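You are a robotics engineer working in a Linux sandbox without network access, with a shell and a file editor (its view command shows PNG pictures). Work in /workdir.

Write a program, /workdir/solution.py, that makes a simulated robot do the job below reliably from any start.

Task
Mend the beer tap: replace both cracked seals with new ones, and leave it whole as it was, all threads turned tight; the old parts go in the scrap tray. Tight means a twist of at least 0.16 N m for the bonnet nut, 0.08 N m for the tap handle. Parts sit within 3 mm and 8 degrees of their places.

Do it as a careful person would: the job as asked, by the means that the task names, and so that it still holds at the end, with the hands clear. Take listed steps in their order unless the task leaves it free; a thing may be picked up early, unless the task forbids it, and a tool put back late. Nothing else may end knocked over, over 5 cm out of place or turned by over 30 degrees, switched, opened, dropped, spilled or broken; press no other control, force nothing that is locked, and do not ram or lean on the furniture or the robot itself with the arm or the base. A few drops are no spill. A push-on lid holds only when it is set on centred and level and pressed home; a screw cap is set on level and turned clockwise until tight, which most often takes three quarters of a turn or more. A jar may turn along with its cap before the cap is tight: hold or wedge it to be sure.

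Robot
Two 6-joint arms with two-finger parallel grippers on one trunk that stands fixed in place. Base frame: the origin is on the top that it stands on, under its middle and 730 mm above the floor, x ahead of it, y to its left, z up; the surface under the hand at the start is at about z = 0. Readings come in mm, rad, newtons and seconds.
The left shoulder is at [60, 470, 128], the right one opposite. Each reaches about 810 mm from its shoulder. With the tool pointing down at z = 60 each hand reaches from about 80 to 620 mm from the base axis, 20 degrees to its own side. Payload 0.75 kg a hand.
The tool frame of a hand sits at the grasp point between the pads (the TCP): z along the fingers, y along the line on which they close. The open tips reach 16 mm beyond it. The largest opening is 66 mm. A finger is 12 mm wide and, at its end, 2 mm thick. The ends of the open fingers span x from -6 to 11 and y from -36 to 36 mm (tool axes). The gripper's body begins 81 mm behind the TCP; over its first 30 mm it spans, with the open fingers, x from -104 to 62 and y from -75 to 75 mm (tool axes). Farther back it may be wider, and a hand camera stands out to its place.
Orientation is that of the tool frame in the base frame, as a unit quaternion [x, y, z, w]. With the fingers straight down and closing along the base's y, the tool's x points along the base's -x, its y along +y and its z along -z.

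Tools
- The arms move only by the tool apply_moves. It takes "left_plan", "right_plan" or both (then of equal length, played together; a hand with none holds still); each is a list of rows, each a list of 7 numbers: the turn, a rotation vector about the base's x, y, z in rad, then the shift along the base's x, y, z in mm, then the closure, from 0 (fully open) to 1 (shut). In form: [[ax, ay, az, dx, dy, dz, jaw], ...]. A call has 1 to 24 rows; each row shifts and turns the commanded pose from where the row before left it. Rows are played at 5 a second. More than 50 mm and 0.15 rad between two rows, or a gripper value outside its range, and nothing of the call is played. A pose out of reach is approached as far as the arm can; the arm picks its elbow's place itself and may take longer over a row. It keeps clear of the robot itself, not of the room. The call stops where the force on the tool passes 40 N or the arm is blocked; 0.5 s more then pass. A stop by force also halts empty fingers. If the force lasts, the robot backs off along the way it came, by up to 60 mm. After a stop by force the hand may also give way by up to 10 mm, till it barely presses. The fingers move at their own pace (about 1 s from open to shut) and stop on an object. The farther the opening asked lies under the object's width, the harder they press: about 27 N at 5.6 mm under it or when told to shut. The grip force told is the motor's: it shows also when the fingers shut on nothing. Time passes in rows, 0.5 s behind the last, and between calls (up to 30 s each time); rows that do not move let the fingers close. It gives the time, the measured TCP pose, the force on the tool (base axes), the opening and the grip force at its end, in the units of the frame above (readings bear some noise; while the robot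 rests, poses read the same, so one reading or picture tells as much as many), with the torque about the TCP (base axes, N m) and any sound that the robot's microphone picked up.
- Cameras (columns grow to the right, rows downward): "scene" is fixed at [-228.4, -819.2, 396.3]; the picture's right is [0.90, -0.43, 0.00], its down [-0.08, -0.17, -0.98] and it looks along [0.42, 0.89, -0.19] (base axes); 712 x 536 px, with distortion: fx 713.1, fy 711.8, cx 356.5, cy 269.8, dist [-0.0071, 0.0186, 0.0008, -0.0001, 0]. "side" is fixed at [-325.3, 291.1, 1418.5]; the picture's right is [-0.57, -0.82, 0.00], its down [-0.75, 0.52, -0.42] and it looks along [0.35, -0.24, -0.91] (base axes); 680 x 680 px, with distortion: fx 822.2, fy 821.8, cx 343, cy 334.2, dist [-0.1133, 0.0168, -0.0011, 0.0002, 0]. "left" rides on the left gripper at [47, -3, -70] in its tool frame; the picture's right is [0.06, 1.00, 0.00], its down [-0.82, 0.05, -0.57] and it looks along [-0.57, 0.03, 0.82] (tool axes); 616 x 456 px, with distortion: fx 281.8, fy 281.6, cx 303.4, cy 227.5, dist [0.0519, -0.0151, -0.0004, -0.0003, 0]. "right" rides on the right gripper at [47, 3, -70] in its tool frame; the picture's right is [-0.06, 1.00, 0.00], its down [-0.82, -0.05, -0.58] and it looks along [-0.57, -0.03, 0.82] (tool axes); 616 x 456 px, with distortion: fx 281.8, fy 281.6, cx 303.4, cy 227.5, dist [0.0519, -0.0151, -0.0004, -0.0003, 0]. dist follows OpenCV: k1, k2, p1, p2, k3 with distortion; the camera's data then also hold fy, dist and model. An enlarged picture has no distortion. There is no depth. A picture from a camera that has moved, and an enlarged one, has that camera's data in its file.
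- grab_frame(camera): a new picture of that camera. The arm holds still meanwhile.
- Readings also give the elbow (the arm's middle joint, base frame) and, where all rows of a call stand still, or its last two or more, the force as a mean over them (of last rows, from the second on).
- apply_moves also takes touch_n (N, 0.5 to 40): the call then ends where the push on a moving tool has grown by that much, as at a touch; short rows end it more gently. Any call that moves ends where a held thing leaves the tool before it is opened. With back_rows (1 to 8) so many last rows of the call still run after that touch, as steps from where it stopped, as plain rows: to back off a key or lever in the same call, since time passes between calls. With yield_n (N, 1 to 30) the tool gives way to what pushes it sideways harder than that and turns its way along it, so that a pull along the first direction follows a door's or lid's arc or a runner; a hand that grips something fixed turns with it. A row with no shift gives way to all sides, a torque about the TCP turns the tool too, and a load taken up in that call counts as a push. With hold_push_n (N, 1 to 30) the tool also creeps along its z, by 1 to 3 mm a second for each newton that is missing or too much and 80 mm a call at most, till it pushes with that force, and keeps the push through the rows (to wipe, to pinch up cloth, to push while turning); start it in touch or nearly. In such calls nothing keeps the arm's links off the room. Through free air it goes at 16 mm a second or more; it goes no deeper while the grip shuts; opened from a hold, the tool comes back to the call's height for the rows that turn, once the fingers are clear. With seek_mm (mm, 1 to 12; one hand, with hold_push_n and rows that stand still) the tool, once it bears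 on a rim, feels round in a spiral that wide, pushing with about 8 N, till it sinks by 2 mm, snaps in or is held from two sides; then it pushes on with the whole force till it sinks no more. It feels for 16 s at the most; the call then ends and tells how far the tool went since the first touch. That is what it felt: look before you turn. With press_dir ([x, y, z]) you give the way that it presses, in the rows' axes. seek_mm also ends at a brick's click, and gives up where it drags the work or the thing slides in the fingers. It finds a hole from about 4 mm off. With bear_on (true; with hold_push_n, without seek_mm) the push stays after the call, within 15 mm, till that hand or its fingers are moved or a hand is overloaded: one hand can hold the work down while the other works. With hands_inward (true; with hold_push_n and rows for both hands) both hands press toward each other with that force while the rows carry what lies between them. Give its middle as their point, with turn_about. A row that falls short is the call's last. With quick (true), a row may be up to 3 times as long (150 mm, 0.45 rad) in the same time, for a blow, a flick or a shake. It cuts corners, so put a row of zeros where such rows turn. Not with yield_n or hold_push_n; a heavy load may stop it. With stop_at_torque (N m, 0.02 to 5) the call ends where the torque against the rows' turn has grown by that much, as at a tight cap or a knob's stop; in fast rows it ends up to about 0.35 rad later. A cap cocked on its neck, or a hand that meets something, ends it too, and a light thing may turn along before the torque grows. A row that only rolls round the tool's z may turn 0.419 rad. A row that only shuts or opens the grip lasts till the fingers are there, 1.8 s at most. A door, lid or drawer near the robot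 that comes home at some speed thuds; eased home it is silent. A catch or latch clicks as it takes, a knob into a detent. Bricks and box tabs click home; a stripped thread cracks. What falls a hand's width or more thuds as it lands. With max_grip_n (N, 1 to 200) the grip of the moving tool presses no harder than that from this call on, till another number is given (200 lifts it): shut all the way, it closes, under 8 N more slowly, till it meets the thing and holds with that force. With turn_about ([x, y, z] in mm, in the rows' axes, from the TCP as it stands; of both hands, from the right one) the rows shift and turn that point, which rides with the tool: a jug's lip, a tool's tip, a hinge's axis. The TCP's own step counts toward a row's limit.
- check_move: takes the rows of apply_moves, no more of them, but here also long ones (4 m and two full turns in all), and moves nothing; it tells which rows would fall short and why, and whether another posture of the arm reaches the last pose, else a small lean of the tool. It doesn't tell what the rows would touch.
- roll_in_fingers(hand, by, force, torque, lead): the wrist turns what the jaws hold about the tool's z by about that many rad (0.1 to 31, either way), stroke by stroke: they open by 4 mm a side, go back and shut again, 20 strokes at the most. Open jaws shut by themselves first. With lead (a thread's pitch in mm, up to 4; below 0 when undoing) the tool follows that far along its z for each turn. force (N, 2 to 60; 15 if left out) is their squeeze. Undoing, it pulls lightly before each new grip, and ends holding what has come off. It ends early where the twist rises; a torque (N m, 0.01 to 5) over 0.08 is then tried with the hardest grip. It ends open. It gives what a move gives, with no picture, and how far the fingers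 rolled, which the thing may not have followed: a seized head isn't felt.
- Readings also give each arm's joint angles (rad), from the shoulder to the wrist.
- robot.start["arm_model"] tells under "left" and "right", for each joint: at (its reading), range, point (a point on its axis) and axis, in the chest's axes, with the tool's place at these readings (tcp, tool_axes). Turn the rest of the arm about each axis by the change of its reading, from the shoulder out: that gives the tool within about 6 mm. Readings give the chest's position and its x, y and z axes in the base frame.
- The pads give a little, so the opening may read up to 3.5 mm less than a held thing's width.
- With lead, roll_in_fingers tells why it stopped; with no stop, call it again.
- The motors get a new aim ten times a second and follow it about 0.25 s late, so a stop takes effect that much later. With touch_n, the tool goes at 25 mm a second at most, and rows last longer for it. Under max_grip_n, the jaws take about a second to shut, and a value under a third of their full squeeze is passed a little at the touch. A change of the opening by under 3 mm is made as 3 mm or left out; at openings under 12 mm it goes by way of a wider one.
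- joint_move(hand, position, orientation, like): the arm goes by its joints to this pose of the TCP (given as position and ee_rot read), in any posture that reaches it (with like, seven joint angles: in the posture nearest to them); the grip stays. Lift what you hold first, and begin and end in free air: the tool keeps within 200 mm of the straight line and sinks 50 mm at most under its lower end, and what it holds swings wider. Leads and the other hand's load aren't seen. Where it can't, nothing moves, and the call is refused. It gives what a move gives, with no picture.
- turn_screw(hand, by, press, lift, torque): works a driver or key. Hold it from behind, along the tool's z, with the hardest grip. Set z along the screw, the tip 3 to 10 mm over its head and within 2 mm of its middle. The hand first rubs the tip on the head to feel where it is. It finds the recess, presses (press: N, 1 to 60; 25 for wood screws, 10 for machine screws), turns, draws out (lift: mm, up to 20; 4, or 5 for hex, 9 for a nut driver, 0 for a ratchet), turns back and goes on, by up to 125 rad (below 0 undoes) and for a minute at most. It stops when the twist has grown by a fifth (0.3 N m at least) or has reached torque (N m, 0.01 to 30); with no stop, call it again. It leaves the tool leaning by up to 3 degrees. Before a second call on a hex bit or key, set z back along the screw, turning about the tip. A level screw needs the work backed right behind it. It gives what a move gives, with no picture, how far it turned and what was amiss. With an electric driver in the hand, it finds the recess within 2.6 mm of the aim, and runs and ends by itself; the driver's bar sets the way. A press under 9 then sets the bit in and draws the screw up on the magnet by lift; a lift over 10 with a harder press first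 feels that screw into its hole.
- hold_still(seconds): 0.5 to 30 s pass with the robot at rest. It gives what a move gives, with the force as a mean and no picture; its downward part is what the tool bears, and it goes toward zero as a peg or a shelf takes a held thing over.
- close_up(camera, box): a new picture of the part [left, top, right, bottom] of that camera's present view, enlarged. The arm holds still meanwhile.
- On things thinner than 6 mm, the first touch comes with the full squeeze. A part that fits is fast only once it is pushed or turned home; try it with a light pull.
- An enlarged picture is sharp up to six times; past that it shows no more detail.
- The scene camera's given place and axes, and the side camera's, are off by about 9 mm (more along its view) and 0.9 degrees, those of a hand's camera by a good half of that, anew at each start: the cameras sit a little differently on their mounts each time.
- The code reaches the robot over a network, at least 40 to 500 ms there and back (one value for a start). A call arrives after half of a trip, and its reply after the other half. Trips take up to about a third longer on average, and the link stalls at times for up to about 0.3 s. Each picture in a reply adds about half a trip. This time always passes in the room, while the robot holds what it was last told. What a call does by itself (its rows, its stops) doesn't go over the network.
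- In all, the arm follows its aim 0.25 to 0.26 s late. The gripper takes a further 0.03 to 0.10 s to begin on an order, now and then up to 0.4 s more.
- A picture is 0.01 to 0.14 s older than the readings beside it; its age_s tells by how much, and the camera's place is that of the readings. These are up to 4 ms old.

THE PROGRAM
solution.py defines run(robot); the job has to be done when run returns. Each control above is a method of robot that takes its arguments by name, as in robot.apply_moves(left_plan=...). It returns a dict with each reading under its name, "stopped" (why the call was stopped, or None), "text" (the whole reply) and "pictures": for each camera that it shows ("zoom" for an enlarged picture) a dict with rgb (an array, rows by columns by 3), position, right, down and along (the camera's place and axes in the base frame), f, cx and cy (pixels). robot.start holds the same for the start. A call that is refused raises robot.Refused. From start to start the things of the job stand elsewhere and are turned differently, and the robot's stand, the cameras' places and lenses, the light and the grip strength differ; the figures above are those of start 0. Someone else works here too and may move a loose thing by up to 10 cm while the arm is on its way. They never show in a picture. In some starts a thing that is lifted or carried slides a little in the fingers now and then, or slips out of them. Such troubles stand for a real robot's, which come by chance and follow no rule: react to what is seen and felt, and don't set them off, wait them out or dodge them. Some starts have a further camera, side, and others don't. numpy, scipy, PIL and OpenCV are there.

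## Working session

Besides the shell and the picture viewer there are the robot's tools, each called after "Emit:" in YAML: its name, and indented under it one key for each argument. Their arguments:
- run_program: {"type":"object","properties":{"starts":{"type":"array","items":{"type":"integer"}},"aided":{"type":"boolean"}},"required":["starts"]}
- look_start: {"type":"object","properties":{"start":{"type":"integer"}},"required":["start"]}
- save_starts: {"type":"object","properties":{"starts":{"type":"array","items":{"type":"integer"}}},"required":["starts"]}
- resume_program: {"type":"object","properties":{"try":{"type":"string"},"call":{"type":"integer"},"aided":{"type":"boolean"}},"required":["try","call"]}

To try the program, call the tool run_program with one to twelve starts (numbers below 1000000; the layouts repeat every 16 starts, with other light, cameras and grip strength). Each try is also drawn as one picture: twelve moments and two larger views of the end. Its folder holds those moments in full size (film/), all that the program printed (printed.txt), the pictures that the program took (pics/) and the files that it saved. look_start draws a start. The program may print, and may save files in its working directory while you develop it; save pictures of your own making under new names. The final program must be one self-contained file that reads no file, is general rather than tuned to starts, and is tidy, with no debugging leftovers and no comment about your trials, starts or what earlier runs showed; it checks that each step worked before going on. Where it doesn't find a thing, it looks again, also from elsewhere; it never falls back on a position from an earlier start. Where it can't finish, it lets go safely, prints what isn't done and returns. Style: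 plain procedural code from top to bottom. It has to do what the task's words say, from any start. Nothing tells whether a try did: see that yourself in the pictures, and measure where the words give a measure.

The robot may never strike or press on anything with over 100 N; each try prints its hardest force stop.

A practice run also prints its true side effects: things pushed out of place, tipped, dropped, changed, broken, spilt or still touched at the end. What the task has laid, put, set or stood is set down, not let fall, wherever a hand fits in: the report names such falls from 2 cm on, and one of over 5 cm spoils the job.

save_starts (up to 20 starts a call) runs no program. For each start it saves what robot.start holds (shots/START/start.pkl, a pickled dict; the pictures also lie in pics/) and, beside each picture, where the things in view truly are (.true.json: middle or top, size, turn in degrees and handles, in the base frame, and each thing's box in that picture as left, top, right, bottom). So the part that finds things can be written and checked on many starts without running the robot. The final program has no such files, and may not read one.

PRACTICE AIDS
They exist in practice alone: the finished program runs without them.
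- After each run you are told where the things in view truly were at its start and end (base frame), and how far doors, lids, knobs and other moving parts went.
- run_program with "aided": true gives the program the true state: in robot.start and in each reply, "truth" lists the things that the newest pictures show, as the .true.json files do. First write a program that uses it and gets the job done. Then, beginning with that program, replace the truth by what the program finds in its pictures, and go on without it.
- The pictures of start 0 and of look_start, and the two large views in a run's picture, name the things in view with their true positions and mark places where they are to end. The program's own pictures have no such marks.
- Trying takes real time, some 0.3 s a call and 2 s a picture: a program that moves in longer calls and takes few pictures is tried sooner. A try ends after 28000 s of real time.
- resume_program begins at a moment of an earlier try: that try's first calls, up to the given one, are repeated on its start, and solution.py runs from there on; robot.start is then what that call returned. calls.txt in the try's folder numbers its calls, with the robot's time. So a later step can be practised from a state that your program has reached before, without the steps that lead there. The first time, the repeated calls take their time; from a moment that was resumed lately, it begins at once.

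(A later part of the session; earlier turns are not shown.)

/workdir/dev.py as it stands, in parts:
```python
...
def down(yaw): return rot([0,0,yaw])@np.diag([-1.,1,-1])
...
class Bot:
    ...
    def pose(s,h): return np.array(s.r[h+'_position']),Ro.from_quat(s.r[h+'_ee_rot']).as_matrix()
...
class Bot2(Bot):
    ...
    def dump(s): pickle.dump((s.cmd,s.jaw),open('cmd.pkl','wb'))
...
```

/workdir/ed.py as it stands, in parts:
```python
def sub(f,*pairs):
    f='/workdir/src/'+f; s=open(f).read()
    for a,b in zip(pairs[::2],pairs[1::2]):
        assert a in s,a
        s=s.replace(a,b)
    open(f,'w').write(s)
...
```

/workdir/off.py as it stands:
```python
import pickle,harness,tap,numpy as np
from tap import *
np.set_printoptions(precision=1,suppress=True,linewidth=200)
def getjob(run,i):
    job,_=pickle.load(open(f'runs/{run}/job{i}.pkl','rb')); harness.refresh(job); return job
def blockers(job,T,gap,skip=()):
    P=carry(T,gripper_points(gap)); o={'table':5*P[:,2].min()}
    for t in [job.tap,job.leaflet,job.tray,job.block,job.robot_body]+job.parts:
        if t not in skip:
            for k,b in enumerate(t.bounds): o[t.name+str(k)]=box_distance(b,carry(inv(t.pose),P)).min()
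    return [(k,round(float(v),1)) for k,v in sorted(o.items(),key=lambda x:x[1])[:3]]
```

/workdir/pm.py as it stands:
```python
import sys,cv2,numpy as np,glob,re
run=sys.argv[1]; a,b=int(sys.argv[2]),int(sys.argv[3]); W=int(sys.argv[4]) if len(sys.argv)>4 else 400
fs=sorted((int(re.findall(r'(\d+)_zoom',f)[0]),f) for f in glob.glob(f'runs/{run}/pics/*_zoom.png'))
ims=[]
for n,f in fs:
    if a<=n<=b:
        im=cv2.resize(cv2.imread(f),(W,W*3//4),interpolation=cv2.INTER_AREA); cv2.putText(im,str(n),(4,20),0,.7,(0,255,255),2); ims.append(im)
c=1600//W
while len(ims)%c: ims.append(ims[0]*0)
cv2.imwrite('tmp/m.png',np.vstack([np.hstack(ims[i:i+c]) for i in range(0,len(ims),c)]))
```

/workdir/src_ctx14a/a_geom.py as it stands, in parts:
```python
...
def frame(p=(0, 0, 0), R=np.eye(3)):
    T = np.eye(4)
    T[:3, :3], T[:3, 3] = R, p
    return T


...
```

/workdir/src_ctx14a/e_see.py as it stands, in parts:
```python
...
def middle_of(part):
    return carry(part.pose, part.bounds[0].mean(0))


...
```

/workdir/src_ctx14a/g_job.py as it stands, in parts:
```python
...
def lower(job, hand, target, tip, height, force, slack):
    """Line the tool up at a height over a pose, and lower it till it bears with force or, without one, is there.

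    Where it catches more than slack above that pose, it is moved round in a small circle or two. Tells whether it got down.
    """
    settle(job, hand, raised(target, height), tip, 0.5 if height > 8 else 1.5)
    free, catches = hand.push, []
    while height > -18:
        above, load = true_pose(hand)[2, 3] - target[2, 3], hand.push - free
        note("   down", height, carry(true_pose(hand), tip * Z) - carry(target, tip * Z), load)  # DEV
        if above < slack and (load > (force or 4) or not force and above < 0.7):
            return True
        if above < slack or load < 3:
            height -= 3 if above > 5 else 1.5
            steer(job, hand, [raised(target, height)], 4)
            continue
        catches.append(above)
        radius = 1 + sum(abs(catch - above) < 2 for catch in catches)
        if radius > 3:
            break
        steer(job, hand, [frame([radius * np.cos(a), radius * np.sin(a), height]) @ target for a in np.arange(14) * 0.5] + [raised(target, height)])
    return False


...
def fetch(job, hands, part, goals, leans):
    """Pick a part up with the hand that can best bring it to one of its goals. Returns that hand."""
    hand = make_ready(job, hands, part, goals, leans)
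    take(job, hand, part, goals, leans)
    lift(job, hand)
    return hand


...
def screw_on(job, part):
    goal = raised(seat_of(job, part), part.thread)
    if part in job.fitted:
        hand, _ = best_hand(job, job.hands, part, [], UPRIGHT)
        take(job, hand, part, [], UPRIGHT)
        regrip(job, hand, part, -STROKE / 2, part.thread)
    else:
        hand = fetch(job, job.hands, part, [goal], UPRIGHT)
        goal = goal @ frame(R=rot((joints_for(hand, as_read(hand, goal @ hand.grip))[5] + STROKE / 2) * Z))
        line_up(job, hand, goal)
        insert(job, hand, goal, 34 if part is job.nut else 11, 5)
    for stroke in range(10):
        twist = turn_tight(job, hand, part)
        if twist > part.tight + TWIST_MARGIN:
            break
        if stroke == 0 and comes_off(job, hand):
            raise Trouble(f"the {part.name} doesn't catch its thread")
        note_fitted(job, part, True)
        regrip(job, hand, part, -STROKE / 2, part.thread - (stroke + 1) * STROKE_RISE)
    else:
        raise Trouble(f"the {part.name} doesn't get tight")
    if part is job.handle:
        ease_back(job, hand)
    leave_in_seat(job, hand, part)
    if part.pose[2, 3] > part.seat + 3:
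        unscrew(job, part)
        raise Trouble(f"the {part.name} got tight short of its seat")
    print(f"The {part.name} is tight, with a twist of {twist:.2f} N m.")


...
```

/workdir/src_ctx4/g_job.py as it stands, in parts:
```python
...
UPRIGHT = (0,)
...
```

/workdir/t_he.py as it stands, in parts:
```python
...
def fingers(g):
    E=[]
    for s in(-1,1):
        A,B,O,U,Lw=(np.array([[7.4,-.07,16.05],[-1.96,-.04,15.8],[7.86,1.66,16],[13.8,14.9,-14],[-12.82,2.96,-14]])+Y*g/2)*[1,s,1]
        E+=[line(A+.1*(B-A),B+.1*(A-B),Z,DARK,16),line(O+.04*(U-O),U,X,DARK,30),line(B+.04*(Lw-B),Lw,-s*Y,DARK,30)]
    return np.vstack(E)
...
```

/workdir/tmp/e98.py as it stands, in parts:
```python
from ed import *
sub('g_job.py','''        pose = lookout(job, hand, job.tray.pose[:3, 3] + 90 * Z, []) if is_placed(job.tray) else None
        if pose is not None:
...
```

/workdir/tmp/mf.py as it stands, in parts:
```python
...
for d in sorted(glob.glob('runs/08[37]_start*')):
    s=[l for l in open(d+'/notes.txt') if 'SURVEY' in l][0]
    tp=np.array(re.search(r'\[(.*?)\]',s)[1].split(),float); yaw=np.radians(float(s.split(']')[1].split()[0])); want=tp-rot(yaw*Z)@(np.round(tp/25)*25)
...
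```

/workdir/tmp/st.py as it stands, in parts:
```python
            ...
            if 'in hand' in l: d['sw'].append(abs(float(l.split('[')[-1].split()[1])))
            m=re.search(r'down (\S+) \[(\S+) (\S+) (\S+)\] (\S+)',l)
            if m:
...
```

View /workdir/tmp/m.png

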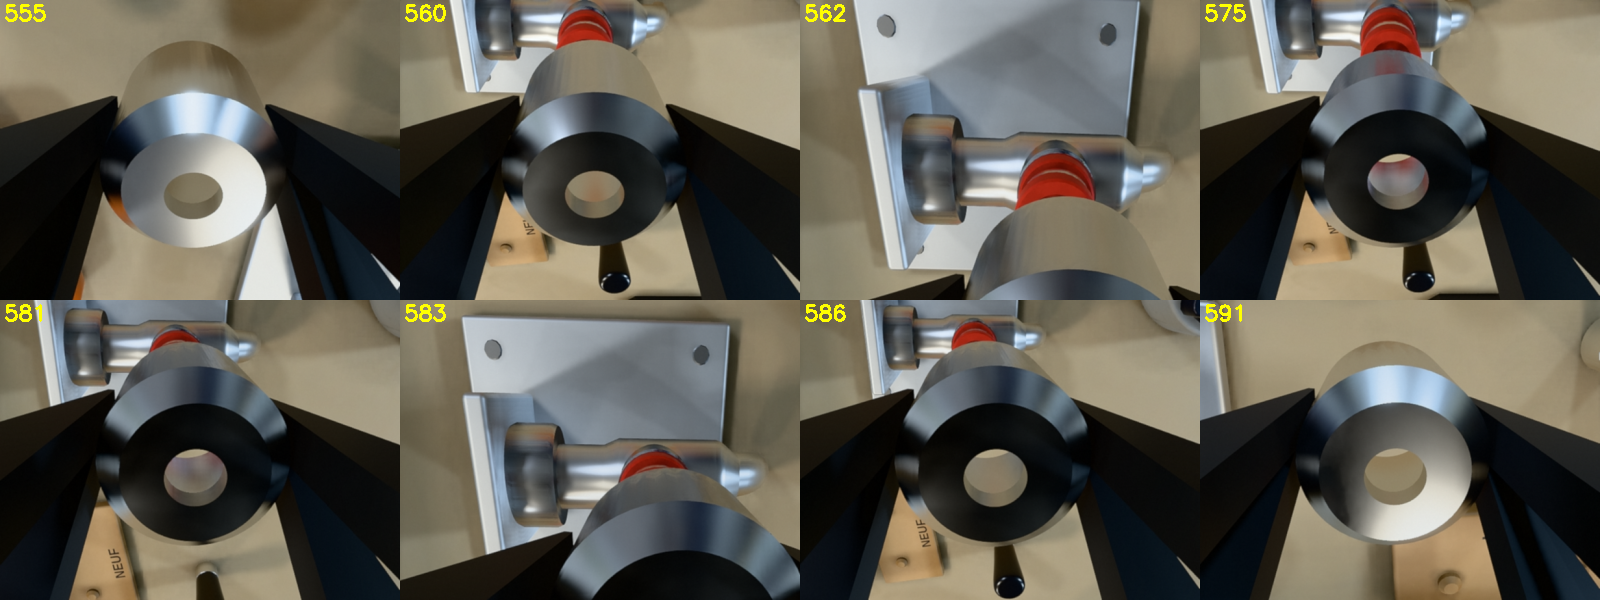

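```bash
cd /workdir && cat dev.py | head -60; ls runs/089_start150 | grep -v "fit_\|view_" | tr '\n' ' '; sed -n 150,283p src/e_see.py
```

```text
"""Development helpers (not part of the final program)."""
import numpy as np, pickle, time
from scipy.spatial.transform import Rotation as Ro
np.set_printoptions(precision=2,suppress=True,linewidth=160)
def rot(v): return Ro.from_rotvec(v).as_matrix()
def vec(R): return Ro.from_matrix(R).as_rotvec()
def down(yaw): return rot([0,0,yaw])@np.diag([-1.,1,-1])
class Rec:
    """wraps robot, logs all calls into log.pkl"""
    def __init__(s,robot):
        s.robot=robot; s.start=robot.start; s.Refused=robot.Refused; s.log=[('start',{},robot.start)]
    def __getattr__(s,name):
        f=getattr(s.robot,name)
        def g(**k):
            r=f(**k); s.log.append((name,k,r)); return r
        return g
    def save(s):
        import cv2
        out=[]
        for n,k,r in s.log:
            r=dict(r); r['pictures']={c:{**p,'rgb':cv2.imencode('.png',p['rgb'])[1]} for c,p in r.get('pictures',{}).items()}
            out.append((n,k,r))
        pickle.dump(out,open('log.pkl','wb'))
def load(d):
    import cv2
    L=pickle.load(open(d+'/log.pkl','rb'))
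    for n,k,r in L:
        for c,p in r.get('pictures',{}).items(): p['rgb']=cv2.imdecode(p['rgb'],1)
    return L
class Bot:
    def __init__(s,robot):
        s.robot=robot; s.r=robot.start; s.jaw={'left':0.,'right':0.}; s.v=True
    def pose(s,h): return np.array(s.r[h+'_position']),Ro.from_quat(s.r[h+'_ee_rot']).as_matrix()
    def show(s,h,tag=''):
        r=s.r
        if s.v: print(tag,r['t'],r[h+'_position'],np.degrees(vec(s.pose(h)[1]@down(0).T)),'F',r[h+'_wrist_force'],r[h+'_moment'],'gap',r[h+'_finger_gap'],r[h+'_finger_force'],r['stopped'],r.get('sound',''))
    def rows(s,h,rows,**k):
        s.r=s.robot.apply_moves(**{h+'_plan':[[float(x) for x in q] for q in rows]},**k); return s.r
    def step(s,h,dp,w=(0,0,0),jaw=None,speed=35,rest=0,**k):
        if jaw is not None: s.jaw[h]=jaw
        n=max(1,int(np.ceil(max(np.linalg.norm(dp)/speed,np.linalg.norm(w)/0.14))))
        rows=[[*(np.array(w)/n),*(np.array(dp)/n),s.jaw[h]]]*n+[[0]*6+[s.jaw[h]]]*rest
        for i in range(0,len(rows),24):
            r=s.rows(h,rows[i:i+24],**k)
            if r['stopped']: break
        s.show(h,'step'); return r
    def go(s,h,p,R,jaw=None,**k):
        q,Q=s.pose(h); return s.step(h,np.array(p)-q,vec(R@Q.T),jaw,**k)
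    def zoom(s,cam,box): return s.robot.close_up(camera=cam,box=[int(round(b)) for b in box])['pictures']['zoom']
    def grab(s,cam): return s.robot.grab_frame(camera=cam)['pictures'][cam]
def proj(c,p):
    d=np.array(p,float)-c['position']; z=d@c['along']
    return np.stack([c['cx']+c['f']*(d@c['right'])/z, c['cy']+c['f']*(d@c['down'])/z],-1)
def truth(robot,names=('tap handle','tap lever','bonnet nut','cracked seal')):
    for n,k,r in robot.log[::-1]:
        if 'truth' in r:
            print('   ',[(t['name'],t['centre'],t['yaw'],t['tilt']) for t in r['truth'] if any(x in t['name'] for x in names) and 'centre' in t]); return
def txt(r): print('   TXT',[l for l in r['text'].split('\n') if not l.startswith(('t:','left_','chest','right_','right joints','left joints'))])
# ---- kinematics (j: waist, shoulder, elbow, roll, pitch, roll) all with right-arm sign convention
L1=np.hypot(300,60); A1=np.arctan2(60,300); L2=300.; L3=199.7
calls.txt film film.png job1.pkl job10.pkl job11.pkl job12.pkl job13.pkl job2.pkl job3.pkl job4.pkl job5.pkl job6.pkl job7.pkl job8.pkl job9.pkl log.pkl notes.txt pics printed.txt solution.py def play_of(tilt, shift):
    return [tilt, tilt, 0.001, shift, shift, shift]


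def sight_part(job, hand, part, spread):
    """Take a close look at a part where it is thought to be, and correct its pose. Tells whether it is there."""
    view = take_view(job, hand, outline_points(part), 8 + 6 * max(spread))
    T, share = fit_part(job, view, part, part.pose, spread)
    keep(view, "%s %.2f" % (part.name, share), part, T)  # DEV
    note("   part", part.name, round(share, 2), T[:3, 3] - part.pose[:3, 3], np.degrees(turn_between(part.pose[:3, 2], T[:3, 2])))  # DEV
    if share < part.least_share:
        return False
    part.pose = T
    return True


def sight_askew(job, hand, part):
    """Tell whether a part is on the tap, straight or askew to any side, and correct its pose. In doubt, only a new seal counts as askew."""
    seat = raised(job.tap.pose, part.seat)
    view = take_view(job, hand, carry(seat, corners(part.bounds[0])), 24)
    starts = [seat] + [seat @ on_table(0, 0, yaw) @ part.askew for yaw in np.arange(8) * np.pi / 4]
    fits = [fit_part(job, view, part, start, play_of(0.02, 1)) for start in starts]
    part.pose = max(fits, key=lambda fit: fit[1] + (0.3 if part in job.new else -1) * tilt_of(fit[0]))[0]
    share = max(share for _, share in fits)
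    fit_part(job, view, part, part.pose, play_of(0.01, 0.2)); keep(view, "askew %.2f" % share, part, part.pose)  # DEV
    note("   askew", part.name, np.array([f[1] for f in fits]) * 100, part.pose[:3, 3] - seat[:3, 3], np.degrees(tilt_of(part.pose)))  # DEV
    return share > part.least_share


def clasp(hand, part):
    """Note that the hand now holds this part. The pads have drawn it into the plane between them."""
    P = inv(true_pose(hand)) @ part.pose
    R = rot(turn_between(P[:3, 2], P[:3, 2] * [1, 0, 1])) @ P[:3, :3]
    hand.held, hand.grip = part, inv(frame(carry(P, part.hold * Z) * [1, 0, 1], R) @ frame(-part.hold * Z))


def likely_holds(view, part, pose):
    """The poses, slid and swivelled in the xz plane of this one, at which a part's edges best match a view."""
    shifts = np.array(list(product(range(-9, 10), [0], range(-12, 13))))
    hold, found = frame(part.hold * Z), []
    for swivel in np.arange(-12, 13) * 0.05:
        T = pose @ hold @ frame(R=rot(swivel * Y)) @ inv(hold)
        edges = carry_edges(T, seen_edges(view, Thing(**{**vars(part), "pose": T})))
        uv = pixels(view, edges[:, :3] + (shifts @ T[:3, :3].T)[:, None])
        scores = edge_scores(view, uv, place_edges(view, edges)[1], edges[:, 9], view.f / 250) - 0.003 * norm(shifts)
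        found.append((scores.max(), T @ frame(shifts[scores.argmax()])))
    return [T for _, T in sorted(found, key=lambda match: -match[0])[:6]]


def fit_held(job, view, part, pose):
    squashes = (0.88, 0.84, 0.92, 0.96, 1) if part.soft else (1,)
    fits = [fit_part(job, view, part, pose, [0.015, 0.05, 0.001, 3, 0.6, 3], squash) for squash in squashes]
    if max(share for _, share in fits) < 0.8:
        fits += [fit_part(job, view, part, start, [0.015, 0.04, 0.001, 1.2, 0.6, 1.2], squash)
                 for start in likely_holds(view, part, pose) for squash in squashes]
    T, share = max(fits, key=lambda fit: fit[1])  # DEV
    fit_part(job, view, part, T, play_of(0.01, 0.2), squashes[int(np.argmax([f[1] for f in fits])) % len(squashes)]); keep(view, "held %.2f" % share, part, T); view.n = len(fits)  # DEV
    return max(fits, key=lambda fit: fit[1])


def sight_held(job, hand, margin):
    """Correct how the held part sits in the fingers, which let it slide and swivel only along their faces. Tells whether it was seen."""
    part = hand.held
    view = take_view(job, hand, outline_points(part), margin)
    if part is job.lever:
        cover(view, carry(true_pose(hand), corners(np.array([[-8, -3.3, -22], [6, 3.3, 0]]))), 0, 0)
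    spin = frame(R=rot(np.arctan2(-hand.grip[0, 1], hand.grip[1, 1]) * Z))
    T, share = fit_held(job, view, part, part.pose @ spin)
    if share > 0.55:
        part.pose = T @ inv(spin)
        hand.grip = inv(part.pose) @ true_pose(hand)
    note("   in hand", round(share, 2), view.n, inv(hand.grip)[:3, 3], np.degrees(turn_between(-Z, inv(hand.grip)[:3, 2])))  # DEV
    return share > 0.55


def surface_at(job, point):
    """The height of what a loose part would rest on here: the table, the tap's plate, the block or the tray's floor."""
    heights = [top for thing, top in ((job.tap, 8), (job.block, 15), (job.tray, 4))
               if box_distance(thing.blocks[0], carry(inv(thing.pose), [*point[:2], 0.1]) * [1, 1, 0]) <= 0 and is_placed(thing)]
    return max(heights, default=0)


def middle_of(part):
    return carry(part.pose, part.bounds[0].mean(0))


def lowest_point(part, pose):
    """The point of a turned part that lies lowest; of a level one, the middle of its underside."""
    axis = pose[:3, 2]
    downhill = unit(axis * axis[2] - Z) * (abs(axis[2]) < 0.99)
    return min((pose[:3, 3] + z * axis + r * downhill for r, z, _, _ in part.lathes[0][0]), key=lambda point: point[2])


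def rest(job, hand, part):
    """Put a loose part, just seen, on what bears it. What it seemed to be above or below is an error of the hand's readings."""
    axis = part.pose[:3, 2]
    if abs(axis[2]) > 0.99:
        part.pose = frame(part.pose[:3, 3], rot(turn_between(axis, Z * np.sign(axis[2]))) @ part.pose[:3, :3])
    lowest = lowest_point(part, part.pose)
    rise = surface_at(job, lowest) - lowest[2]
    rise = np.clip(rise if abs(axis[2]) > 0.99 else min(rise, -lowest[2], key=abs), -8, 8)
    part.pose, hand.shift = raised(part.pose, rise), hand.shift + rise * Z


def resting_poses(job, part, view, uv):
    """The ways in which a part may lie with its middle at a pixel of a view."""
    for tilt in part.tilts:
        for yaw in np.radians(np.arange(0, 360, 30)) if 0 < tilt < np.pi else [0]:
            T = frame(R=rot(yaw * Z) @ rot(tilt * Y)) @ frame(-part.bounds[0].mean(0))
            lowest = lowest_point(part, T)
            height = surface_at(job, on_plane(view, uv, -lowest[2]) + lowest) - lowest[2]
            yield frame(on_plane(view, uv, height)) @ T


def sight_loose(job, hand, part):
    """Find a loose part near where it is thought to be, however it lies. Tells whether it is there."""
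    view = take_view(job, hand, middle_of(part) + 1.4 * (outline_points(part) - middle_of(part)), 50)
    T, share = fit_part(job, view, part, part.pose, play_of(0.1, 4))
    shares = [share]  # DEV
    if share < 0.8:
        spots = [spot for spot in spots_of(job, [view], part) if norm(spot - middle_of(part)) < 60]
        starts = resting_poses(job, part, view, pixels(view, min(spots, key=lambda spot: norm(spot - middle_of(part))))) if spots else []
        fits = [fit_part(job, view, part, start, play_of(0.2, 4)) for start in starts]
        shares += [f[1] for f in fits]  # DEV
        T, share = max([(T, share)] + fits, key=lambda fit: fit[1] - 0.03 * tilt_of(fit[0]))
    fit_part(job, view, part, T, play_of(0.01, 0.2)); keep(view, "loose %.2f" % share, part, T)  # DEV
    note("   loose", part.name, round(share, 2), T[:3, 3], round(np.degrees(tilt_of(T))), "".join(str(min(int(10 * s), 9)) for s in shares))  # DEV
    taken = [norm(middle_of(other) - carry(T, part.bounds[0].mean(0))) < 8 for other in job.parts if other is not part and other.looks == part.looks]
    if share < 0.5 or any(taken):
        return False
    part.pose = T
    rest(job, hand, part)
    return True
```

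```bash
cd /workdir && cat > tmp/nutst.py <<'E'
import glob,re,pickle,os,sys
from off import *
rows=[]
for d in sorted(glob.glob('runs/07[0-9]_start*')+glob.glob('runs/08[0-9]_start*')+glob.glob('runs/09[1-9]_start*')):
    if not all(os.path.exists(d+'/'+f) for f in ('job10.pkl','job9.pkl','log.pkl','job1.pkl')): continue
    try: job,n=pickle.load(open(d+'/job10.pkl','rb'))
    except Exception as e: continue
    L=pickle.load(open(d+'/log.pkl','rb'))
    if not L[0][2].get('truth'): continue
    t0=np.array([t['centre'] for t in L[0][2]['truth'] if t['name']=='bonnet nut'][0])
    tr=next(r['truth'] for nm,k,r in L[n::-1] if nm=='close_up' and r.get('truth'))
    S=sorted([np.array(t['centre'])-t0*[1,1,0] for t in tr if t['name']=='new seal'],key=lambda c:-c[2])
    est=[middle_of(s)-job.tap.pose[:3,3] for s in job.new[::-1]]
    lines=[l for l in open(d+'/notes.txt')]
    i=next(i for i,l in enumerate(lines) if '== 10' in l)
    catch=[];err=None;sw=[];pos=None;first=True
    for l in lines[i+1:]:
        if ' == ' in l: break
        m=re.search(r'ERR bonnet nut \[(\S+) (\S+) (\S+)\] tool \[(\S+) (\S+) (\S+)\]',l)
        if m and first: err=np.array(list(map(float,m.groups())))
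        m=re.search(r'down (\S+) \[(\S+) (\S+) (\S+)\] (\S+)',l)
        if m and (float(m[1])>8 or not first):
            first=False
            h,x,y,a,load=map(float,m.groups())
            if pos is None and a<30: pos=np.array([x,y])
            if a>4.5 and load>=3: catch.append(round(a))
        if 'in hand' in l: sw.append(abs(float(l.split('[')[-1].split()[1])))
    rows.append(dict(d=d,S=S,est=est,err=err,pos=pos,catch=catch,sw=sw,R=job.tap.pose[:3,:3]))
    print(d[5:].replace('_start',':'),'up',S[0][:2] if S else None,'est',est[0][:2],'lo',S[1][:2] if len(S)>1 else None,'est',est[1][:2],'err',err[:2] if err is not None else None,'pos',pos,catch[:6],'sw%.0f'%max(sw,default=0))
pickle.dump(rows,open('tmp/nutst.pkl','wb'))
E
./py tmp/nutst.py | tr -s ' ' | sed 's/\[ /[/g'
```

```text
072:60 up [0. 0.] est [0.1 0.3] lo [0. 0.] est [0. 0.] err [0.1 0.2] pos [0.3 -0.2] [] sw0
072:62 up [1. 1.] est [-0.1 0.7] lo [0. -1.] est [0. 0.] err [-0.2 0.3] pos [-0.6 -0.3] [] sw0
072:64 up [0. -1.] est [0.6 -0.8] lo [-1. 0.] est [0. 0.] err [0.1 0.1] pos [-0.3 -0.4] [] sw0
072:65 up [0. -1.] est [0.1 -0.3] lo [1. 0.] est [0. 0.] err [0.1 0.1] pos [-0.2 -0.1] [10, 5] sw0
072:67 up [0. 1.] est [0.3 0.3] lo [0. 0.] est [0. 0.] err [1.1 0.9] pos [0.2 0.3] [29, 12, 12, 12] sw0
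075:61 up [0. 1.] est [0. 0.7] lo [0. 0.] est [0. 0.] err [0.7 0.2] pos [-0.4 0.2] [] sw0
075:63 up [1. -1.] est [0.1 -0.3] lo [0. 0.] est [0. 0.] err [-0. 0.1] pos [0. -0.6] [] sw1
075:66 up [0. 1.] est [-0. 0.5] lo [-1. 0.] est [0. 0.] err [0. 0.3] pos [-0.2 0.1] [] sw0
075:68 up [1. 1.] est [0.3 0.8] lo [0. 0.] est [0. 0.] err [25.2 -0.5] pos [0.4 -0.1] [] sw0
075:69 up [1. 1.] est [0.7 0.7] lo [0. 0.] est [0. 0.] err [0.2 -0.1] pos [0. -0.5] [15, 15] sw2
075:70 up [1. 1.] est [0.1 0.7] lo [0. 0.] est [0. 0.] err [0.2 0.1] pos [0. -0.4] [] sw0
075:71 up [0. 1.] est [0.1 0.3] lo [0. 0.] est [0. 0.] err [-0.2 0.1] pos [-0.4 -0.7] [13, 12, 12] sw1
075:72 up [0. 1.] est [-0.3 0.8] lo [0. 1.] est [0. 0.] err [0.2 0.6] pos [-0.8 -0.5] [] sw0
075:73 up [1. 1.] est [0.5 0.9] lo [1. 0.] est [0. 0.] err [0.7 -0.9] pos [-0.5 -0.6] [10, 10, 10, 13, 13, 13] sw6
075:74 up [0. 0.] est [-0.3 0.4] lo [0. -1.] est [0. 0.] err [0.9 0.2] pos [-0.1 0.8] [] sw6
077:111 up [0. 0.] est [-0.4 0.3] lo [0. 0.] est [0. 0.] err [-0.2 -0.5] pos [-0. 0.4] [] sw0
077:75 up [-1. 0.] est [-0.2 -0.1] lo [-1. 0.] est [0. 0.] err [0.8 0.1] pos [0.1 0.1] [] sw0
077:76 up [0. 0.] est [0.1 0.1] lo [0. -1.] est [0. 0.] err [0.6 0.8] pos [0.3 -0. ] [] sw0
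077:77 up [0. 1.] est [-0. 0.8] lo [0. 0.] est [0. 0.] err [-0. -0.3] pos [0.2 -0.6] [] sw0
077:78 up [1. 1.] est [0.3 1. ] lo [1. 0.] est [0. 0.] err [-0.2 -0.8] pos [-0.4 -0.8] [] sw0
077:79 up [1. 0.] est [0.9 -0. ] lo [0. 0.] est [0. 0.] err [-0.6 0.1] pos [0.5 0.1] [] sw0
077:82 up [0. 0.] est [0.1 0.1] lo [1. 0.] est [0. 0.] err [0.4 -0.3] pos [0.1 0. ] [] sw0
077:83 up [-1. -1.] est [-0.9 -0.9] lo [-1. 0.] est [0. 0.] err [0.7 0.5] pos [-0.5 -0.2] [] sw0
077:88 up [-1. 0.] est [0. 0.2] lo [0. 0.] est [0. 0.] err [0.8 -0. ] pos [-0.6 0.4] [] sw0
077:89 up [0. 1.] est [-0.3 0.7] lo [0. 0.] est [0. 0.] err [0.2 -1.2] pos [0.2 -0.5] [] sw0
078:80 up [0. 0.] est [-0.6 0.1] lo [1. 0.] est [0. 0.] err [0. 0.5] pos [0. -0.8] [] sw0
078:81 up [0. -1.] est [-0.1 -0.4] lo [0. 0.] est [0. 0.] err [-1.2 0.1] pos [-0.5 -0.6] [] sw0
078:84 up [0. 1.] est [0.1 1. ] lo [0. 0.] est [0. 0.] err [-0.1 -0.6] pos [0.1 0.4] [] sw1
078:85 up [1. 0.] est [0.9 0.3] lo [0. -1.] est [0. 0.] err [-0.1 0.6] pos [-0.3 -0.7] [13, 13, 13] sw0
078:86 up [1. 1.] est [0.5 0.7] lo [0. -1.] est [0. 0.] err [-0.2 0.1] pos [0.4 -0.1] [13, 13, 12, 29, 24, 24] sw11
078:87 up [1. 1.] est [0.7 0.8] lo [0. 0.] est [0. 0.] err [0.4 0.4] pos [0.6 0.2] [] sw2
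078:90 up [-1. 0.] est [-0.4 0.4] lo [0. 0.] est [0. 0.] err [0.3 1. ] pos [-0.3 -0. ] [] sw0
078:91 up [0. 1.] est [-0.2 0.9] lo [0. 0.] est [0. 0.] err [0.8 -0.1] pos [0.1 -0.3] [] sw0
078:95 up [1. 1.] est [0.5 0.5] lo [0. 0.] est [0. 0.] err [-0. -0.5] pos [-0. -0.2] [] sw0
078:96 up [0. 0.] est [-0.1 -0. ] lo [0. 0.] est [0. 0.] err [-0.5 -0.2] pos [-0.3 -0.4] [13, 13, 13] sw0
078:97 up [1. -1.] est [1.2 -0.5] lo [0. 0.] est [0. 0.] err [0.4 -0. ] pos [-0.4 -0.4] [] sw0
078:99 up [0. 1.] est [0.2 0.9] lo [-1. 0.] est [0. 0.] err [0.3 0.2] pos [0.2 0.2] [] sw0
083:112 up [1. -1.] est [1.1 -0.5] lo [0. 0.] est [0. 0.] err [0.3 -0. ] pos [0. -0.3] [] sw0
083:113 up [0. -1.] est [-0.7 -0.4] lo [-1. 0.] est [0. 0.] err [-0.2 0.6] pos [-0.3 -0.6] [] sw0
083:115 up [-1. -1.] est [-0.2 -0.9] lo [0. -1.] est [0. 0.] err [0.1 -0.5] pos [-0.1 -0.7] [] sw0
083:116 up [0. 1.] est [0.2 0.9] lo [0. 0.] est [0. 0.] err [0.2 -0.8] pos [0.1 -0.9] [] sw0
083:117 up [0. 0.] est [0.1 0.5] lo [1. 0.] est [0. 0.] err [0.1 0.5] pos [-0.3 0.3] [10] sw0
083:121 up [1. 0.] est [0.7 0.2] lo [1. 0.] est [0. 0.] err [0.3 -0.7] pos [0.3 -0.9] [] sw0
083:122 up [-1. 0.] est [-0.5 0.2] lo [0. 0.] est [0. 0.] err [0.1 0.8] pos [0.6 -0.5] [28, 15, 15, 15] sw2
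083:123 up [0. 1.] est [0.7 0.6] lo [-1. 1.] est [0. 0.] err [1. 0.8] pos [-0.5 0.5] [] sw0
083:125 up [-1. 1.] est [-0.7 0.6] lo [0. -1.] est [0. 0.] err [0.3 0.1] pos [0.3 -0.3] [30, 26, 23, 23, 22, 30] sw15
083:127 up [1. 0.] est [0.5 0.1] lo [0. 0.] est [0. 0.] err [-0.3 0.2] pos [0.2 -0.5] [28, 24, 24, 24] sw10
083:85 up [0. 0.] est [0.2 0.2] lo [-1. 0.] est [0. 0.] err [0.1 0.1] pos [0.3 0. ] [13] sw2
083:99 up [0. 1.] est [0.5 0.9] lo [0. -1.] est [0. 0.] err [0.4 0.7] pos [-0.2 -0.5] [] sw0
087:128 up [0. -1.] est [-0.1 -0.7] lo [0. 0.] est [0. 0.] err [0.6 -0.1] pos [-0.3 -1.1] [] sw0
087:129 up [0. 1.] est [0.4 0.9] lo [0. 0.] est [0. 0.] err [-0.5 0.5] pos [-0.1 0.5] [] sw0
087:130 up [1. 1.] est [0.5 1.1] lo [1. 0.] est [0. 0.] err [0.1 -0.6] pos [-0.1 0.2] [] sw0
087:133 up [0. 1.] est [0.1 0.8] lo [0. 0.] est [0. 0.] err [0.5 0.2] pos [0.5 0.3] [] sw0
087:136 up [0. 1.] est [0.1 0.6] lo [-1. 0.] est [0. 0.] err [-0.5 -0.7] pos [-0.3 0.5] [12, 13] sw0
087:137 up [-1. 1.] est [-0.1 0.6] lo [0. 0.] est [0. 0.] err [-1.2 -1.3] pos [-0.4 -0.5] [] sw1
087:140 up [0. 0.] est [0.5 0.3] lo [0. 0.] est [0. 0.] err [0. 0.5] pos [0.2 0.1] [] sw0
087:142 up [0. 1.] est [0.4 1. ] lo [0. 0.] est [0. 0.] err [0.8 -0.3] pos [0.4 -0.4] [] sw0
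087:143 up [0. 0.] est [0.2 0.2] lo [0. 0.] est [0. 0.] err [-0.6 0.3] pos [-0.1 0.4] [] sw0
087:145 up [0. -1.] est [-0.3 -0.3] lo [1. 1.] est [0. 0.] err [-0.5 0.1] pos [-0.4 0.2] [10] sw0
087:147 up [0. 0.] est [0.1 0.2] lo [0. 0.] est [0. 0.] err [-1.6 -1.8] pos [-0.5 0.3] [21, 20, 20, 33, 31, 14] sw22
089:148 up [0. 1.] est [0.5 1.3] lo [1. 0.] est [0. 0.] err [0.6 -0.8] pos [-0.1 0.3] [] sw0
089:149 up [0. 1.] est [0. 1.] lo [0. 0.] est [0. 0.] err [0.3 0.3] pos [-0.6 -0.5] [] sw0
089:150 up [0. 1.] est [0.6 0.7] lo [0. -1.] est [0. 0.] err [0.1 0.1] pos [-0.1 -0.2] [] sw0
089:151 up [1. 0.] est [0.6 -0.2] lo [0. 0.] est [0. 0.] err [-0.2 -0.2] pos [-0.6 -1.4] [12, 12] sw0
089:152 up [0. 1.] est [0.6 0.5] lo [0. 1.] est [0. 0.] err [0.3 -0.4] pos [0.1 1. ] [] sw0
089:153 up [0. 0.] est [-0.1 0. ] lo [0. 0.] est [0. 0.] err [0.5 -0.6] pos [-0.7 -0.2] [10, 9] sw0
089:154 up [1. 0.] est [1.1 0.2] lo [0. 0.] est [0. 0.] err [0. 0.3] pos [-0.3 0.4] [] sw0
089:155 up [0. 1.] est [-0.5 0.7] lo [0. -1.] est [0. 0.] err [-0.2 -0.7] pos [0.1 -0.2] [] sw0
089:156 up [-1. 0.] est [-0.5 -0.1] lo [0. 0.] est [0. 0.] err [0.7 1.1] pos [0.1 0.6] [] sw0
089:157 up [0. 1.] est [0.1 0.7] lo [0. 0.] est [0. 0.] err [-0.8 0.5] pos [0.1 0.9] [] sw3
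089:163 up [0. 1.] est [0.4 0.7] lo [1. 0.] est [0. 0.] err [-0.9 -0.3] pos [0.4 -0.8] [28, 28] sw0
089:179 up [-1. 0.] est [-0.1 -0.1] lo [0. 0.] est [0. 0.] err [-0.3 0.3] pos [0.9 0.2] [13] sw0
```

```bash
cd /workdir && for r in 083_start125 083_start127 083_start122 089_start163 072_start67 078_start86; do echo "=== $r"; awk '/== 10/{f=1} /== 11/{f=0} f' runs/$r/notes.txt | grep "down\|in hand\|TROUBLE" | tr -s ' ' | sed 's/in hand/H/; s/ down / /' | head -34 | cut -c1-70 | tr '\n' ';'; echo; done
```

```text
=== 083_start125
473 H 0.92 1 [-0.1 0.2 26.9] [-0.2 -0.2 0.0];477 H 0.81 7 [-0.3 0.2 27.2] [-0.4 -0.0 0.0];484 34 [0.3 0.1 35.0] 0.00;485 31 [0.5 -0.6 31.4] -0.20;486 28 [0.3 -0.3 29.6] 3.10;487 28 [-0.6 -0.4 26.9] -1.50;488 25 [-0.6 -1.3 26.2] 3.90;489 25 [-0.4 -0.9 22.7] -3.10;490 22 [-0.1 -2.2 22.8] 6.90;491 22 [-0.3 -1.6 22.7] 2.30;492 19 [-0.2 -1.8 22.6] 7.70;493 19 [0.1 -2.0 22.5] 7.80;496 H 0.83 7 [-3.4 0.3 25.8] [-0.5 -11.1 0.0];501 H 0.85 1 [-3.4 0.3 25.9] [-0.5 -11.1 0.0];512 34 [0.5 -0.0 34.0] 0.00;513 31 [0.4 0.1 31.6] -0.60;514 28 [0.3 0.1 29.7] 5.40;515 28 [-1.6 -0.1 28.5] 1.20;516 25 [-1.4 -1.1 27.8] 6.90;517 25 [-0.1 1.0 21.5] -1.30;518 22 [0.4 0.7 20.6] 0.10;519 19 [0.2 0.6 18.4] -0.50;520 16 [0.2 0.8 16.0] 0.00;521 13 [0.1 1.2 13.9] 0.60;522 10 [-0.1 1.5 10.8] 1.30;523 7 [0.0 0.6 10.6] 6.30;524 7 [0.3 0.1 10.6] 6.70;525 7 [0.7 -0.8 10.4] 7.40;528 H 0.81 1 [-4.3 0.2 25.2] [-0.5 -14.7 0.0];533 H 0.84 1 [-4.5 0.2 25.3] [-0.5 -15.0 0.0];541 34 [-0.1 0.1 33.1] 0.00;542 31 [-0.4 0.3 30.7] 0.20;543 28 [-0.3 0.2 27.9] -0.50;544 25 [-0.2 -0.3 24.7] 1.00;
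=== 083_start127
610 H 0.96 1 [-0.2 0.1 27.1] [-0.1 -0.1 0.0];615 H 0.96 1 [-0.2 0.2 27.4] [-0.1 0.1 0.0];619 34 [-0.4 0.2 33.4] 0.00;620 31 [-0.5 0.7 30.1] 0.00;621 28 [0.2 -0.5 29.3] 1.70;622 25 [0.9 -1.2 28.4] 3.40;623 25 [1.4 0.7 24.1] -1.20;624 22 [1.1 0.1 23.6] 6.30;625 22 [1.0 -0.3 23.5] 3.10;626 22 [0.9 -0.4 23.5] 5.10;629 H 0.99 7 [2.2 0.3 26.6] [-0.3 9.5 0.0];633 H 0.99 1 [2.2 0.3 26.6] [-0.3 9.5 0.0];638 34 [-0.3 -0.4 33.8] 0.00;639 31 [-0.1 -0.6 31.5] 0.60;640 28 [-0.2 -0.5 29.9] 1.60;641 25 [-0.0 -0.4 26.1] 0.40;642 22 [-0.2 -0.1 21.9] 0.70;643 19 [-0.2 0.6 19.1] 1.10;644 16 [-0.1 -0.0 17.1] 1.10;645 13 [-0.1 0.9 13.6] 0.40;646 10 [-0.2 0.4 11.3] 1.00;647 7 [0.3 -0.0 7.4] 0.10;648 4 [0.4 0.0 4.5] 1.20;649 2.50 [-0.4 -0.3 1.3] -0.40;650 1.00 [-0.7 -0.1 0.4] 3.40;651 -0.50 [-0.7 -0.1 0.4] 9.40;
=== 083_start122
471 H 0.93 1 [0.1 0.2 27.1] [-0.5 0.1 0.0];476 H 0.95 1 [0.2 0.2 27.2] [-0.5 0.3 0.0];485 34 [0.1 0.7 34.5] 0.00;486 31 [0.1 0.6 31.9] -0.40;487 28 [0.6 -0.5 29.3] 0.40;488 25 [0.7 -0.3 27.5] 4.10;489 25 [1.3 0.6 20.9] -3.40;490 22 [1.1 0.7 19.1] -1.40;491 19 [1.0 0.7 16.7] -0.30;492 16 [1.1 0.6 15.3] 4.30;493 16 [1.1 0.6 15.3] -0.30;494 13 [1.2 0.5 15.3] 6.90;495 13 [1.3 0.2 15.3] 6.40;498 H 0.95 1 [0.8 0.1 29.5] [-0.1 1.8 0.0];502 H 0.93 1 [0.8 0.1 29.5] [-0.1 1.8 0.0];508 34 [0.0 -0.4 34.0] 0.00;509 31 [-0.3 0.6 30.9] -0.80;510 28 [-0.2 0.7 28.3] -1.50;511 25 [0.0 0.5 26.0] -0.30;512 22 [0.4 0.2 24.0] -0.50;513 19 [-0.5 1.5 19.9] -0.70;514 16 [-0.3 1.3 17.3] -1.50;515 13 [-0.4 1.6 15.2] -0.30;516 10 [-0.4 1.2 13.3] -0.70;517 7 [-0.1 1.3 10.7] -0.10;518 4 [0.3 0.2 10.2] 1.10;519 1 [-0.2 0.7 7.6] 0.10;520 -2 [-0.1 0.9 5.6] 0.40;521 -5 [0.2 0.2 3.6] 0.80;522 -6.50 [-0.6 0.1 1.7] 1.50;523 -8.00 [-0.5 0.6 0.7] 6.00;
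=== 089_start163
570 H 0.99 1 [-0.1 -0.1 27.9] [-0.0 0.0 0.0];575 H 0.90 1 [-0.1 -0.1 28.0] [-0.0 0.2 0.0];583 34 [0.0 -0.3 34.2] 0.00;584 31 [1.1 -1.3 30.8] -0.10;585 28 [0.4 -0.8 28.9] -0.20;586 25 [-1.1 0.7 28.0] 2.20;587 22 [-1.6 1.1 27.6] 3.90;588 22 [-1.7 0.7 27.8] -3.80;589 19 [-1.7 1.0 27.7] 3.30;590 19 [0.6 -1.1 24.3] -7.60;591 16 [1.0 -0.3 24.4] -1.50;592 13 [1.0 0.8 23.4] 1.50;593 10 [0.8 0.3 19.8] 0.40;594 7 [0.6 -0.5 16.5] 1.10;595 4 [0.3 -0.8 12.8] 0.50;596 1 [0.5 -0.9 10.3] 0.80;597 -2 [0.3 -0.5 8.7] 1.10;598 -5 [0.2 -0.5 5.0] 1.50;599 -8 [0.4 -0.1 2.7] 2.10;600 -9.50 [-1.0 0.3 0.5] -0.80;601 -11.00 [-1.1 0.7 -0.6] 3.70;602 -12.50 [-1.1 0.7 -0.6] 8.80;
=== 072_start67
453 H 0.93 1 [0.3 -0.0 28.2] [0.7 0.3 -0.0];458 H 0.95 1 [0.3 -0.1 28.3] [0.7 0.5 -0.0];464 34 [0.1 -0.1 33.6] 0.00;465 31 [0.5 0.8 33.0] 0.10;466 28 [0.2 0.3 29.3] 1.70;467 25 [0.4 1.0 28.8] 3.20;468 25 [-0.9 -0.7 27.1] -5.60;469 22 [-0.5 0.1 26.8] -0.30;470 19 [-0.7 1.0 25.7] 1.60;471 16 [-0.7 0.1 21.0] -0.40;472 13 [-0.8 0.4 20.2] 1.10;473 10 [-0.6 0.8 17.7] -3.30;474 7 [-0.5 0.1 14.8] 0.10;475 4 [-0.8 0.0 13.5] 2.10;476 1 [-0.5 0.7 12.3] 7.10;477 1 [-0.6 0.3 12.4] -2.90;478 -2 [-0.5 0.7 12.3] 6.20;479 -2 [-0.4 1.3 12.4] 2.00;480 -5 [-0.4 1.4 12.4] 9.20;483 H 0.93 1 [0.3 -0.1 28.3] [0.6 0.5 -0.0];488 H 0.94 1 [0.3 -0.1 28.3] [0.6 0.5 -0.0];500 34 [0.2 0.2 33.4] 0.00;501 31 [-0.1 0.0 29.7] 0.20;502 28 [0.1 -0.7 26.5] -0.80;503 25 [-0.1 0.1 25.3] 0.10;504 22 [-0.4 0.2 22.3] 0.30;505 19 [-0.7 0.7 19.9] 0.50;506 16 [-0.7 -0.1 16.9] 0.10;507 13 [-0.8 0.4 14.3] -0.10;508 10 [-0.9 0.2 10.7] 0.20;509 7 [-0.6 0.5 6.9] 1.20;510 4 [-0.6 1.0 4.3] -0.10;511 2.50 [-0.4 1.3 2.8] 0.50;512 1.00 [-0.2 0.9 1.7] -0.40;
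=== 078_start86
507 H 0.91 1 [-0.4 0.0 27.6] [0.3 0.1 -0.0];513 H 0.88 1 [-0.5 0.0 27.9] [0.3 0.2 -0.0];519 34 [-0.1 0.1 34.1] 0.00;520 31 [-0.3 -0.2 30.7] -1.30;521 28 [0.4 -0.1 29.7] 2.60;522 25 [1.1 0.7 28.9] 1.70;523 22 [1.0 -0.6 26.0] 0.10;524 19 [0.4 -1.6 22.6] -0.80;525 16 [0.4 -1.4 21.3] 0.20;526 13 [0.7 -1.0 18.7] 0.90;527 10 [0.1 -1.5 16.2] 0.40;528 7 [0.3 -1.4 12.9] 1.00;529 4 [1.0 -0.3 12.7] 7.30;530 4 [0.6 -0.6 12.6] 1.60;531 1 [0.9 0.0 12.6] 7.70;532 1 [0.6 -0.3 12.5] 3.80;535 H 0.89 1 [-0.3 0.0 27.8] [0.3 0.8 -0.0];540 H 0.89 1 [-0.3 -0.0 27.9] [0.3 0.8 -0.0];545 34 [-0.4 -0.1 33.4] 0.00;546 31 [-0.0 0.4 30.9] -0.30;547 28 [0.4 0.9 29.3] 4.50;548 28 [-0.6 -0.8 26.6] -2.20;549 25 [-0.5 -0.1 25.5] -1.20;550 22 [-0.3 -0.1 24.0] 2.00;551 19 [0.2 1.1 23.9] 7.80;552 19 [0.4 1.0 23.9] 0.70;553 16 [0.6 1.4 23.9] 10.20;554 16 [0.4 1.1 23.5] 8.50;557 H 0.80 7 [-3.8 0.1 26.8] [0.0 -11.0 0.0];562 H 0.82 1 [-3.8 0.1 26.9] [-0.0 -11.1 0.0];571 34 [0.3 0.5 35.1] 0.00;572 31 [0.5 0.5 31.1] 0.90;573 28 [0.2 0.3 27.4] 0.20;574 25 [0.4 -0.2 23.9] -0.20;
```

```bash
cd /workdir && cat > tmp/e99.py <<'E'
from ed import *
sub('g_job.py','''    Where it catches more than slack above that pose, it is moved round in a small circle or two. Tells whether it got down.
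''','''    Where it catches more than slack above that pose, it is moved round in a small circle or two; but not the nut on the rim
    of the upper seal, whose rubber would swivel it in the fingers. Tells whether it got down.
''','''        if radius > 3:
''','''        if radius > 3 or hand.held is job.nut and above > 20:
''','''        hand = fetch(job, job.hands, part, [goal], UPRIGHT)
''','''        if part is job.nut:  # it has to pass the upper seal, which has some play on the lever
            goal = frame(0.7 * (middle_of(job.new[1]) - goal[:3, 3]) * [1, 1, 0]) @ goal
        hand = fetch(job, job.hands, part, [goal], UPRIGHT)
''')
E
./py tmp/e99.py; ./go.sh | tail -1; python undef.py
cat > tmp/knock.py <<'E'
import glob,re,pickle,os,sys,numpy as np
for d in sorted(sum([glob.glob(f'runs/{p}_start*') for p in sys.argv[1:]],[])):
    if not os.path.exists(d+'/log.pkl'): continue
    L=pickle.load(open(d+'/log.pkl','rb')); last={}
    steps=[(int(l.split()[0]),l.split()[2]) for l in open(d+'/notes.txt') if ' == ' in l[:9]]
    out=[]
    for i,(n,k,r) in enumerate(L):
        if n not in('start','close_up'): continue
        for t in r.get('truth') or []:
            if t['name'] in('leaflet','scrap tray','spares block') and 'centre' in t:
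                c=np.array(t['centre'])
                if t['name'] in last and np.abs(c-last[t['name']][1]).max()>1.5:
                    out.append((t['name'],last[t['name']][0],i,[s for a,s in steps if a<=i][-1],(c-last[t['name']][1]).tolist()))
                last[t['name']]=(i,c)
    if out: print(d[5:],out)
E
./py tmp/knock.py 077 078 083 087 089
```

```text
unused top set()
078_start85 [('scrap tray', 502, 516, '7', [-2.0, -2.0, 0.0]), ('scrap tray', 526, 536, '7', [-2.0, 0.0, 0.0])]
083_start99 [('leaflet', 579, 584, '9', [2.0, -1.0, 0.0])]
```

```bash
cd /workdir && python - <<'E'
import cv2,numpy as np,glob,re
ims=[]
for run in ('090_start203','090_start210','090_start211'):
    best=None
    for n,f in sorted((int(re.findall(r'(\d+)_zoom',f)[0]),f) for f in glob.glob(f'runs/{run}/pics/*_zoom.png')):
        im=cv2.imread(f); hsv=cv2.cvtColor(im,cv2.COLOR_BGR2HSV)
        o=((hsv[...,0]>6)&(hsv[...,0]<16)&(hsv[...,1]>200)).mean()
        if o>0.05: best=(n,im)
    im=cv2.resize(best[1],(520,390)); cv2.putText(im,f'{run} {best[0]}',(4,380),0,.7,(0,255,255),2); ims.append(im)
cv2.imwrite('tmp/m.png',np.hstack(ims))
E
```

```text
(no output)
```

View /workdir/tmp/m.png

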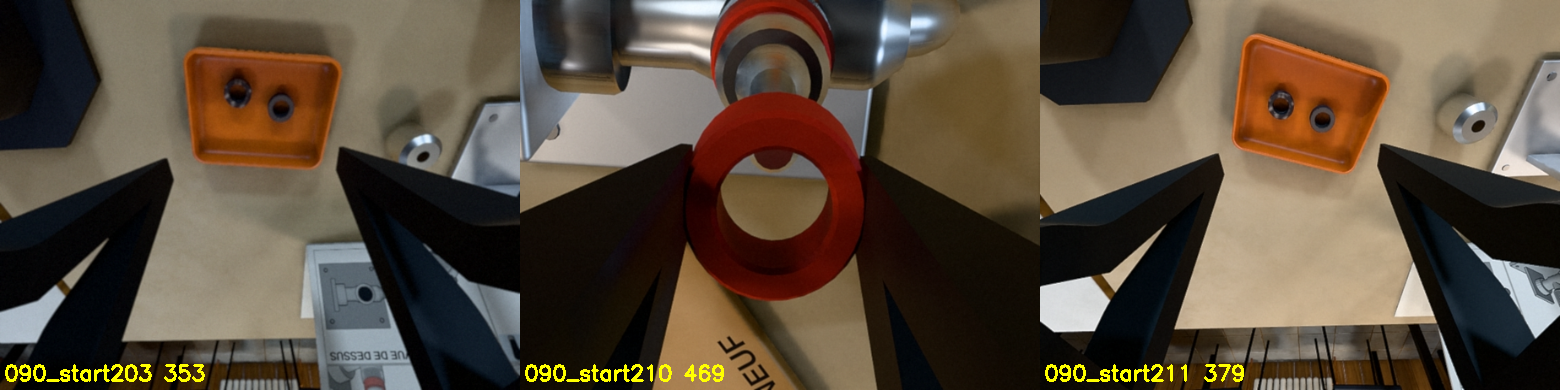

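```bash
cd /workdir && python pm.py 090_start210 325 365 320; cat solution.py
```

```text
import sys; sys.path.insert(0,'/workdir')
import harness
def run(robot): harness.run(robot,0,99,)
```

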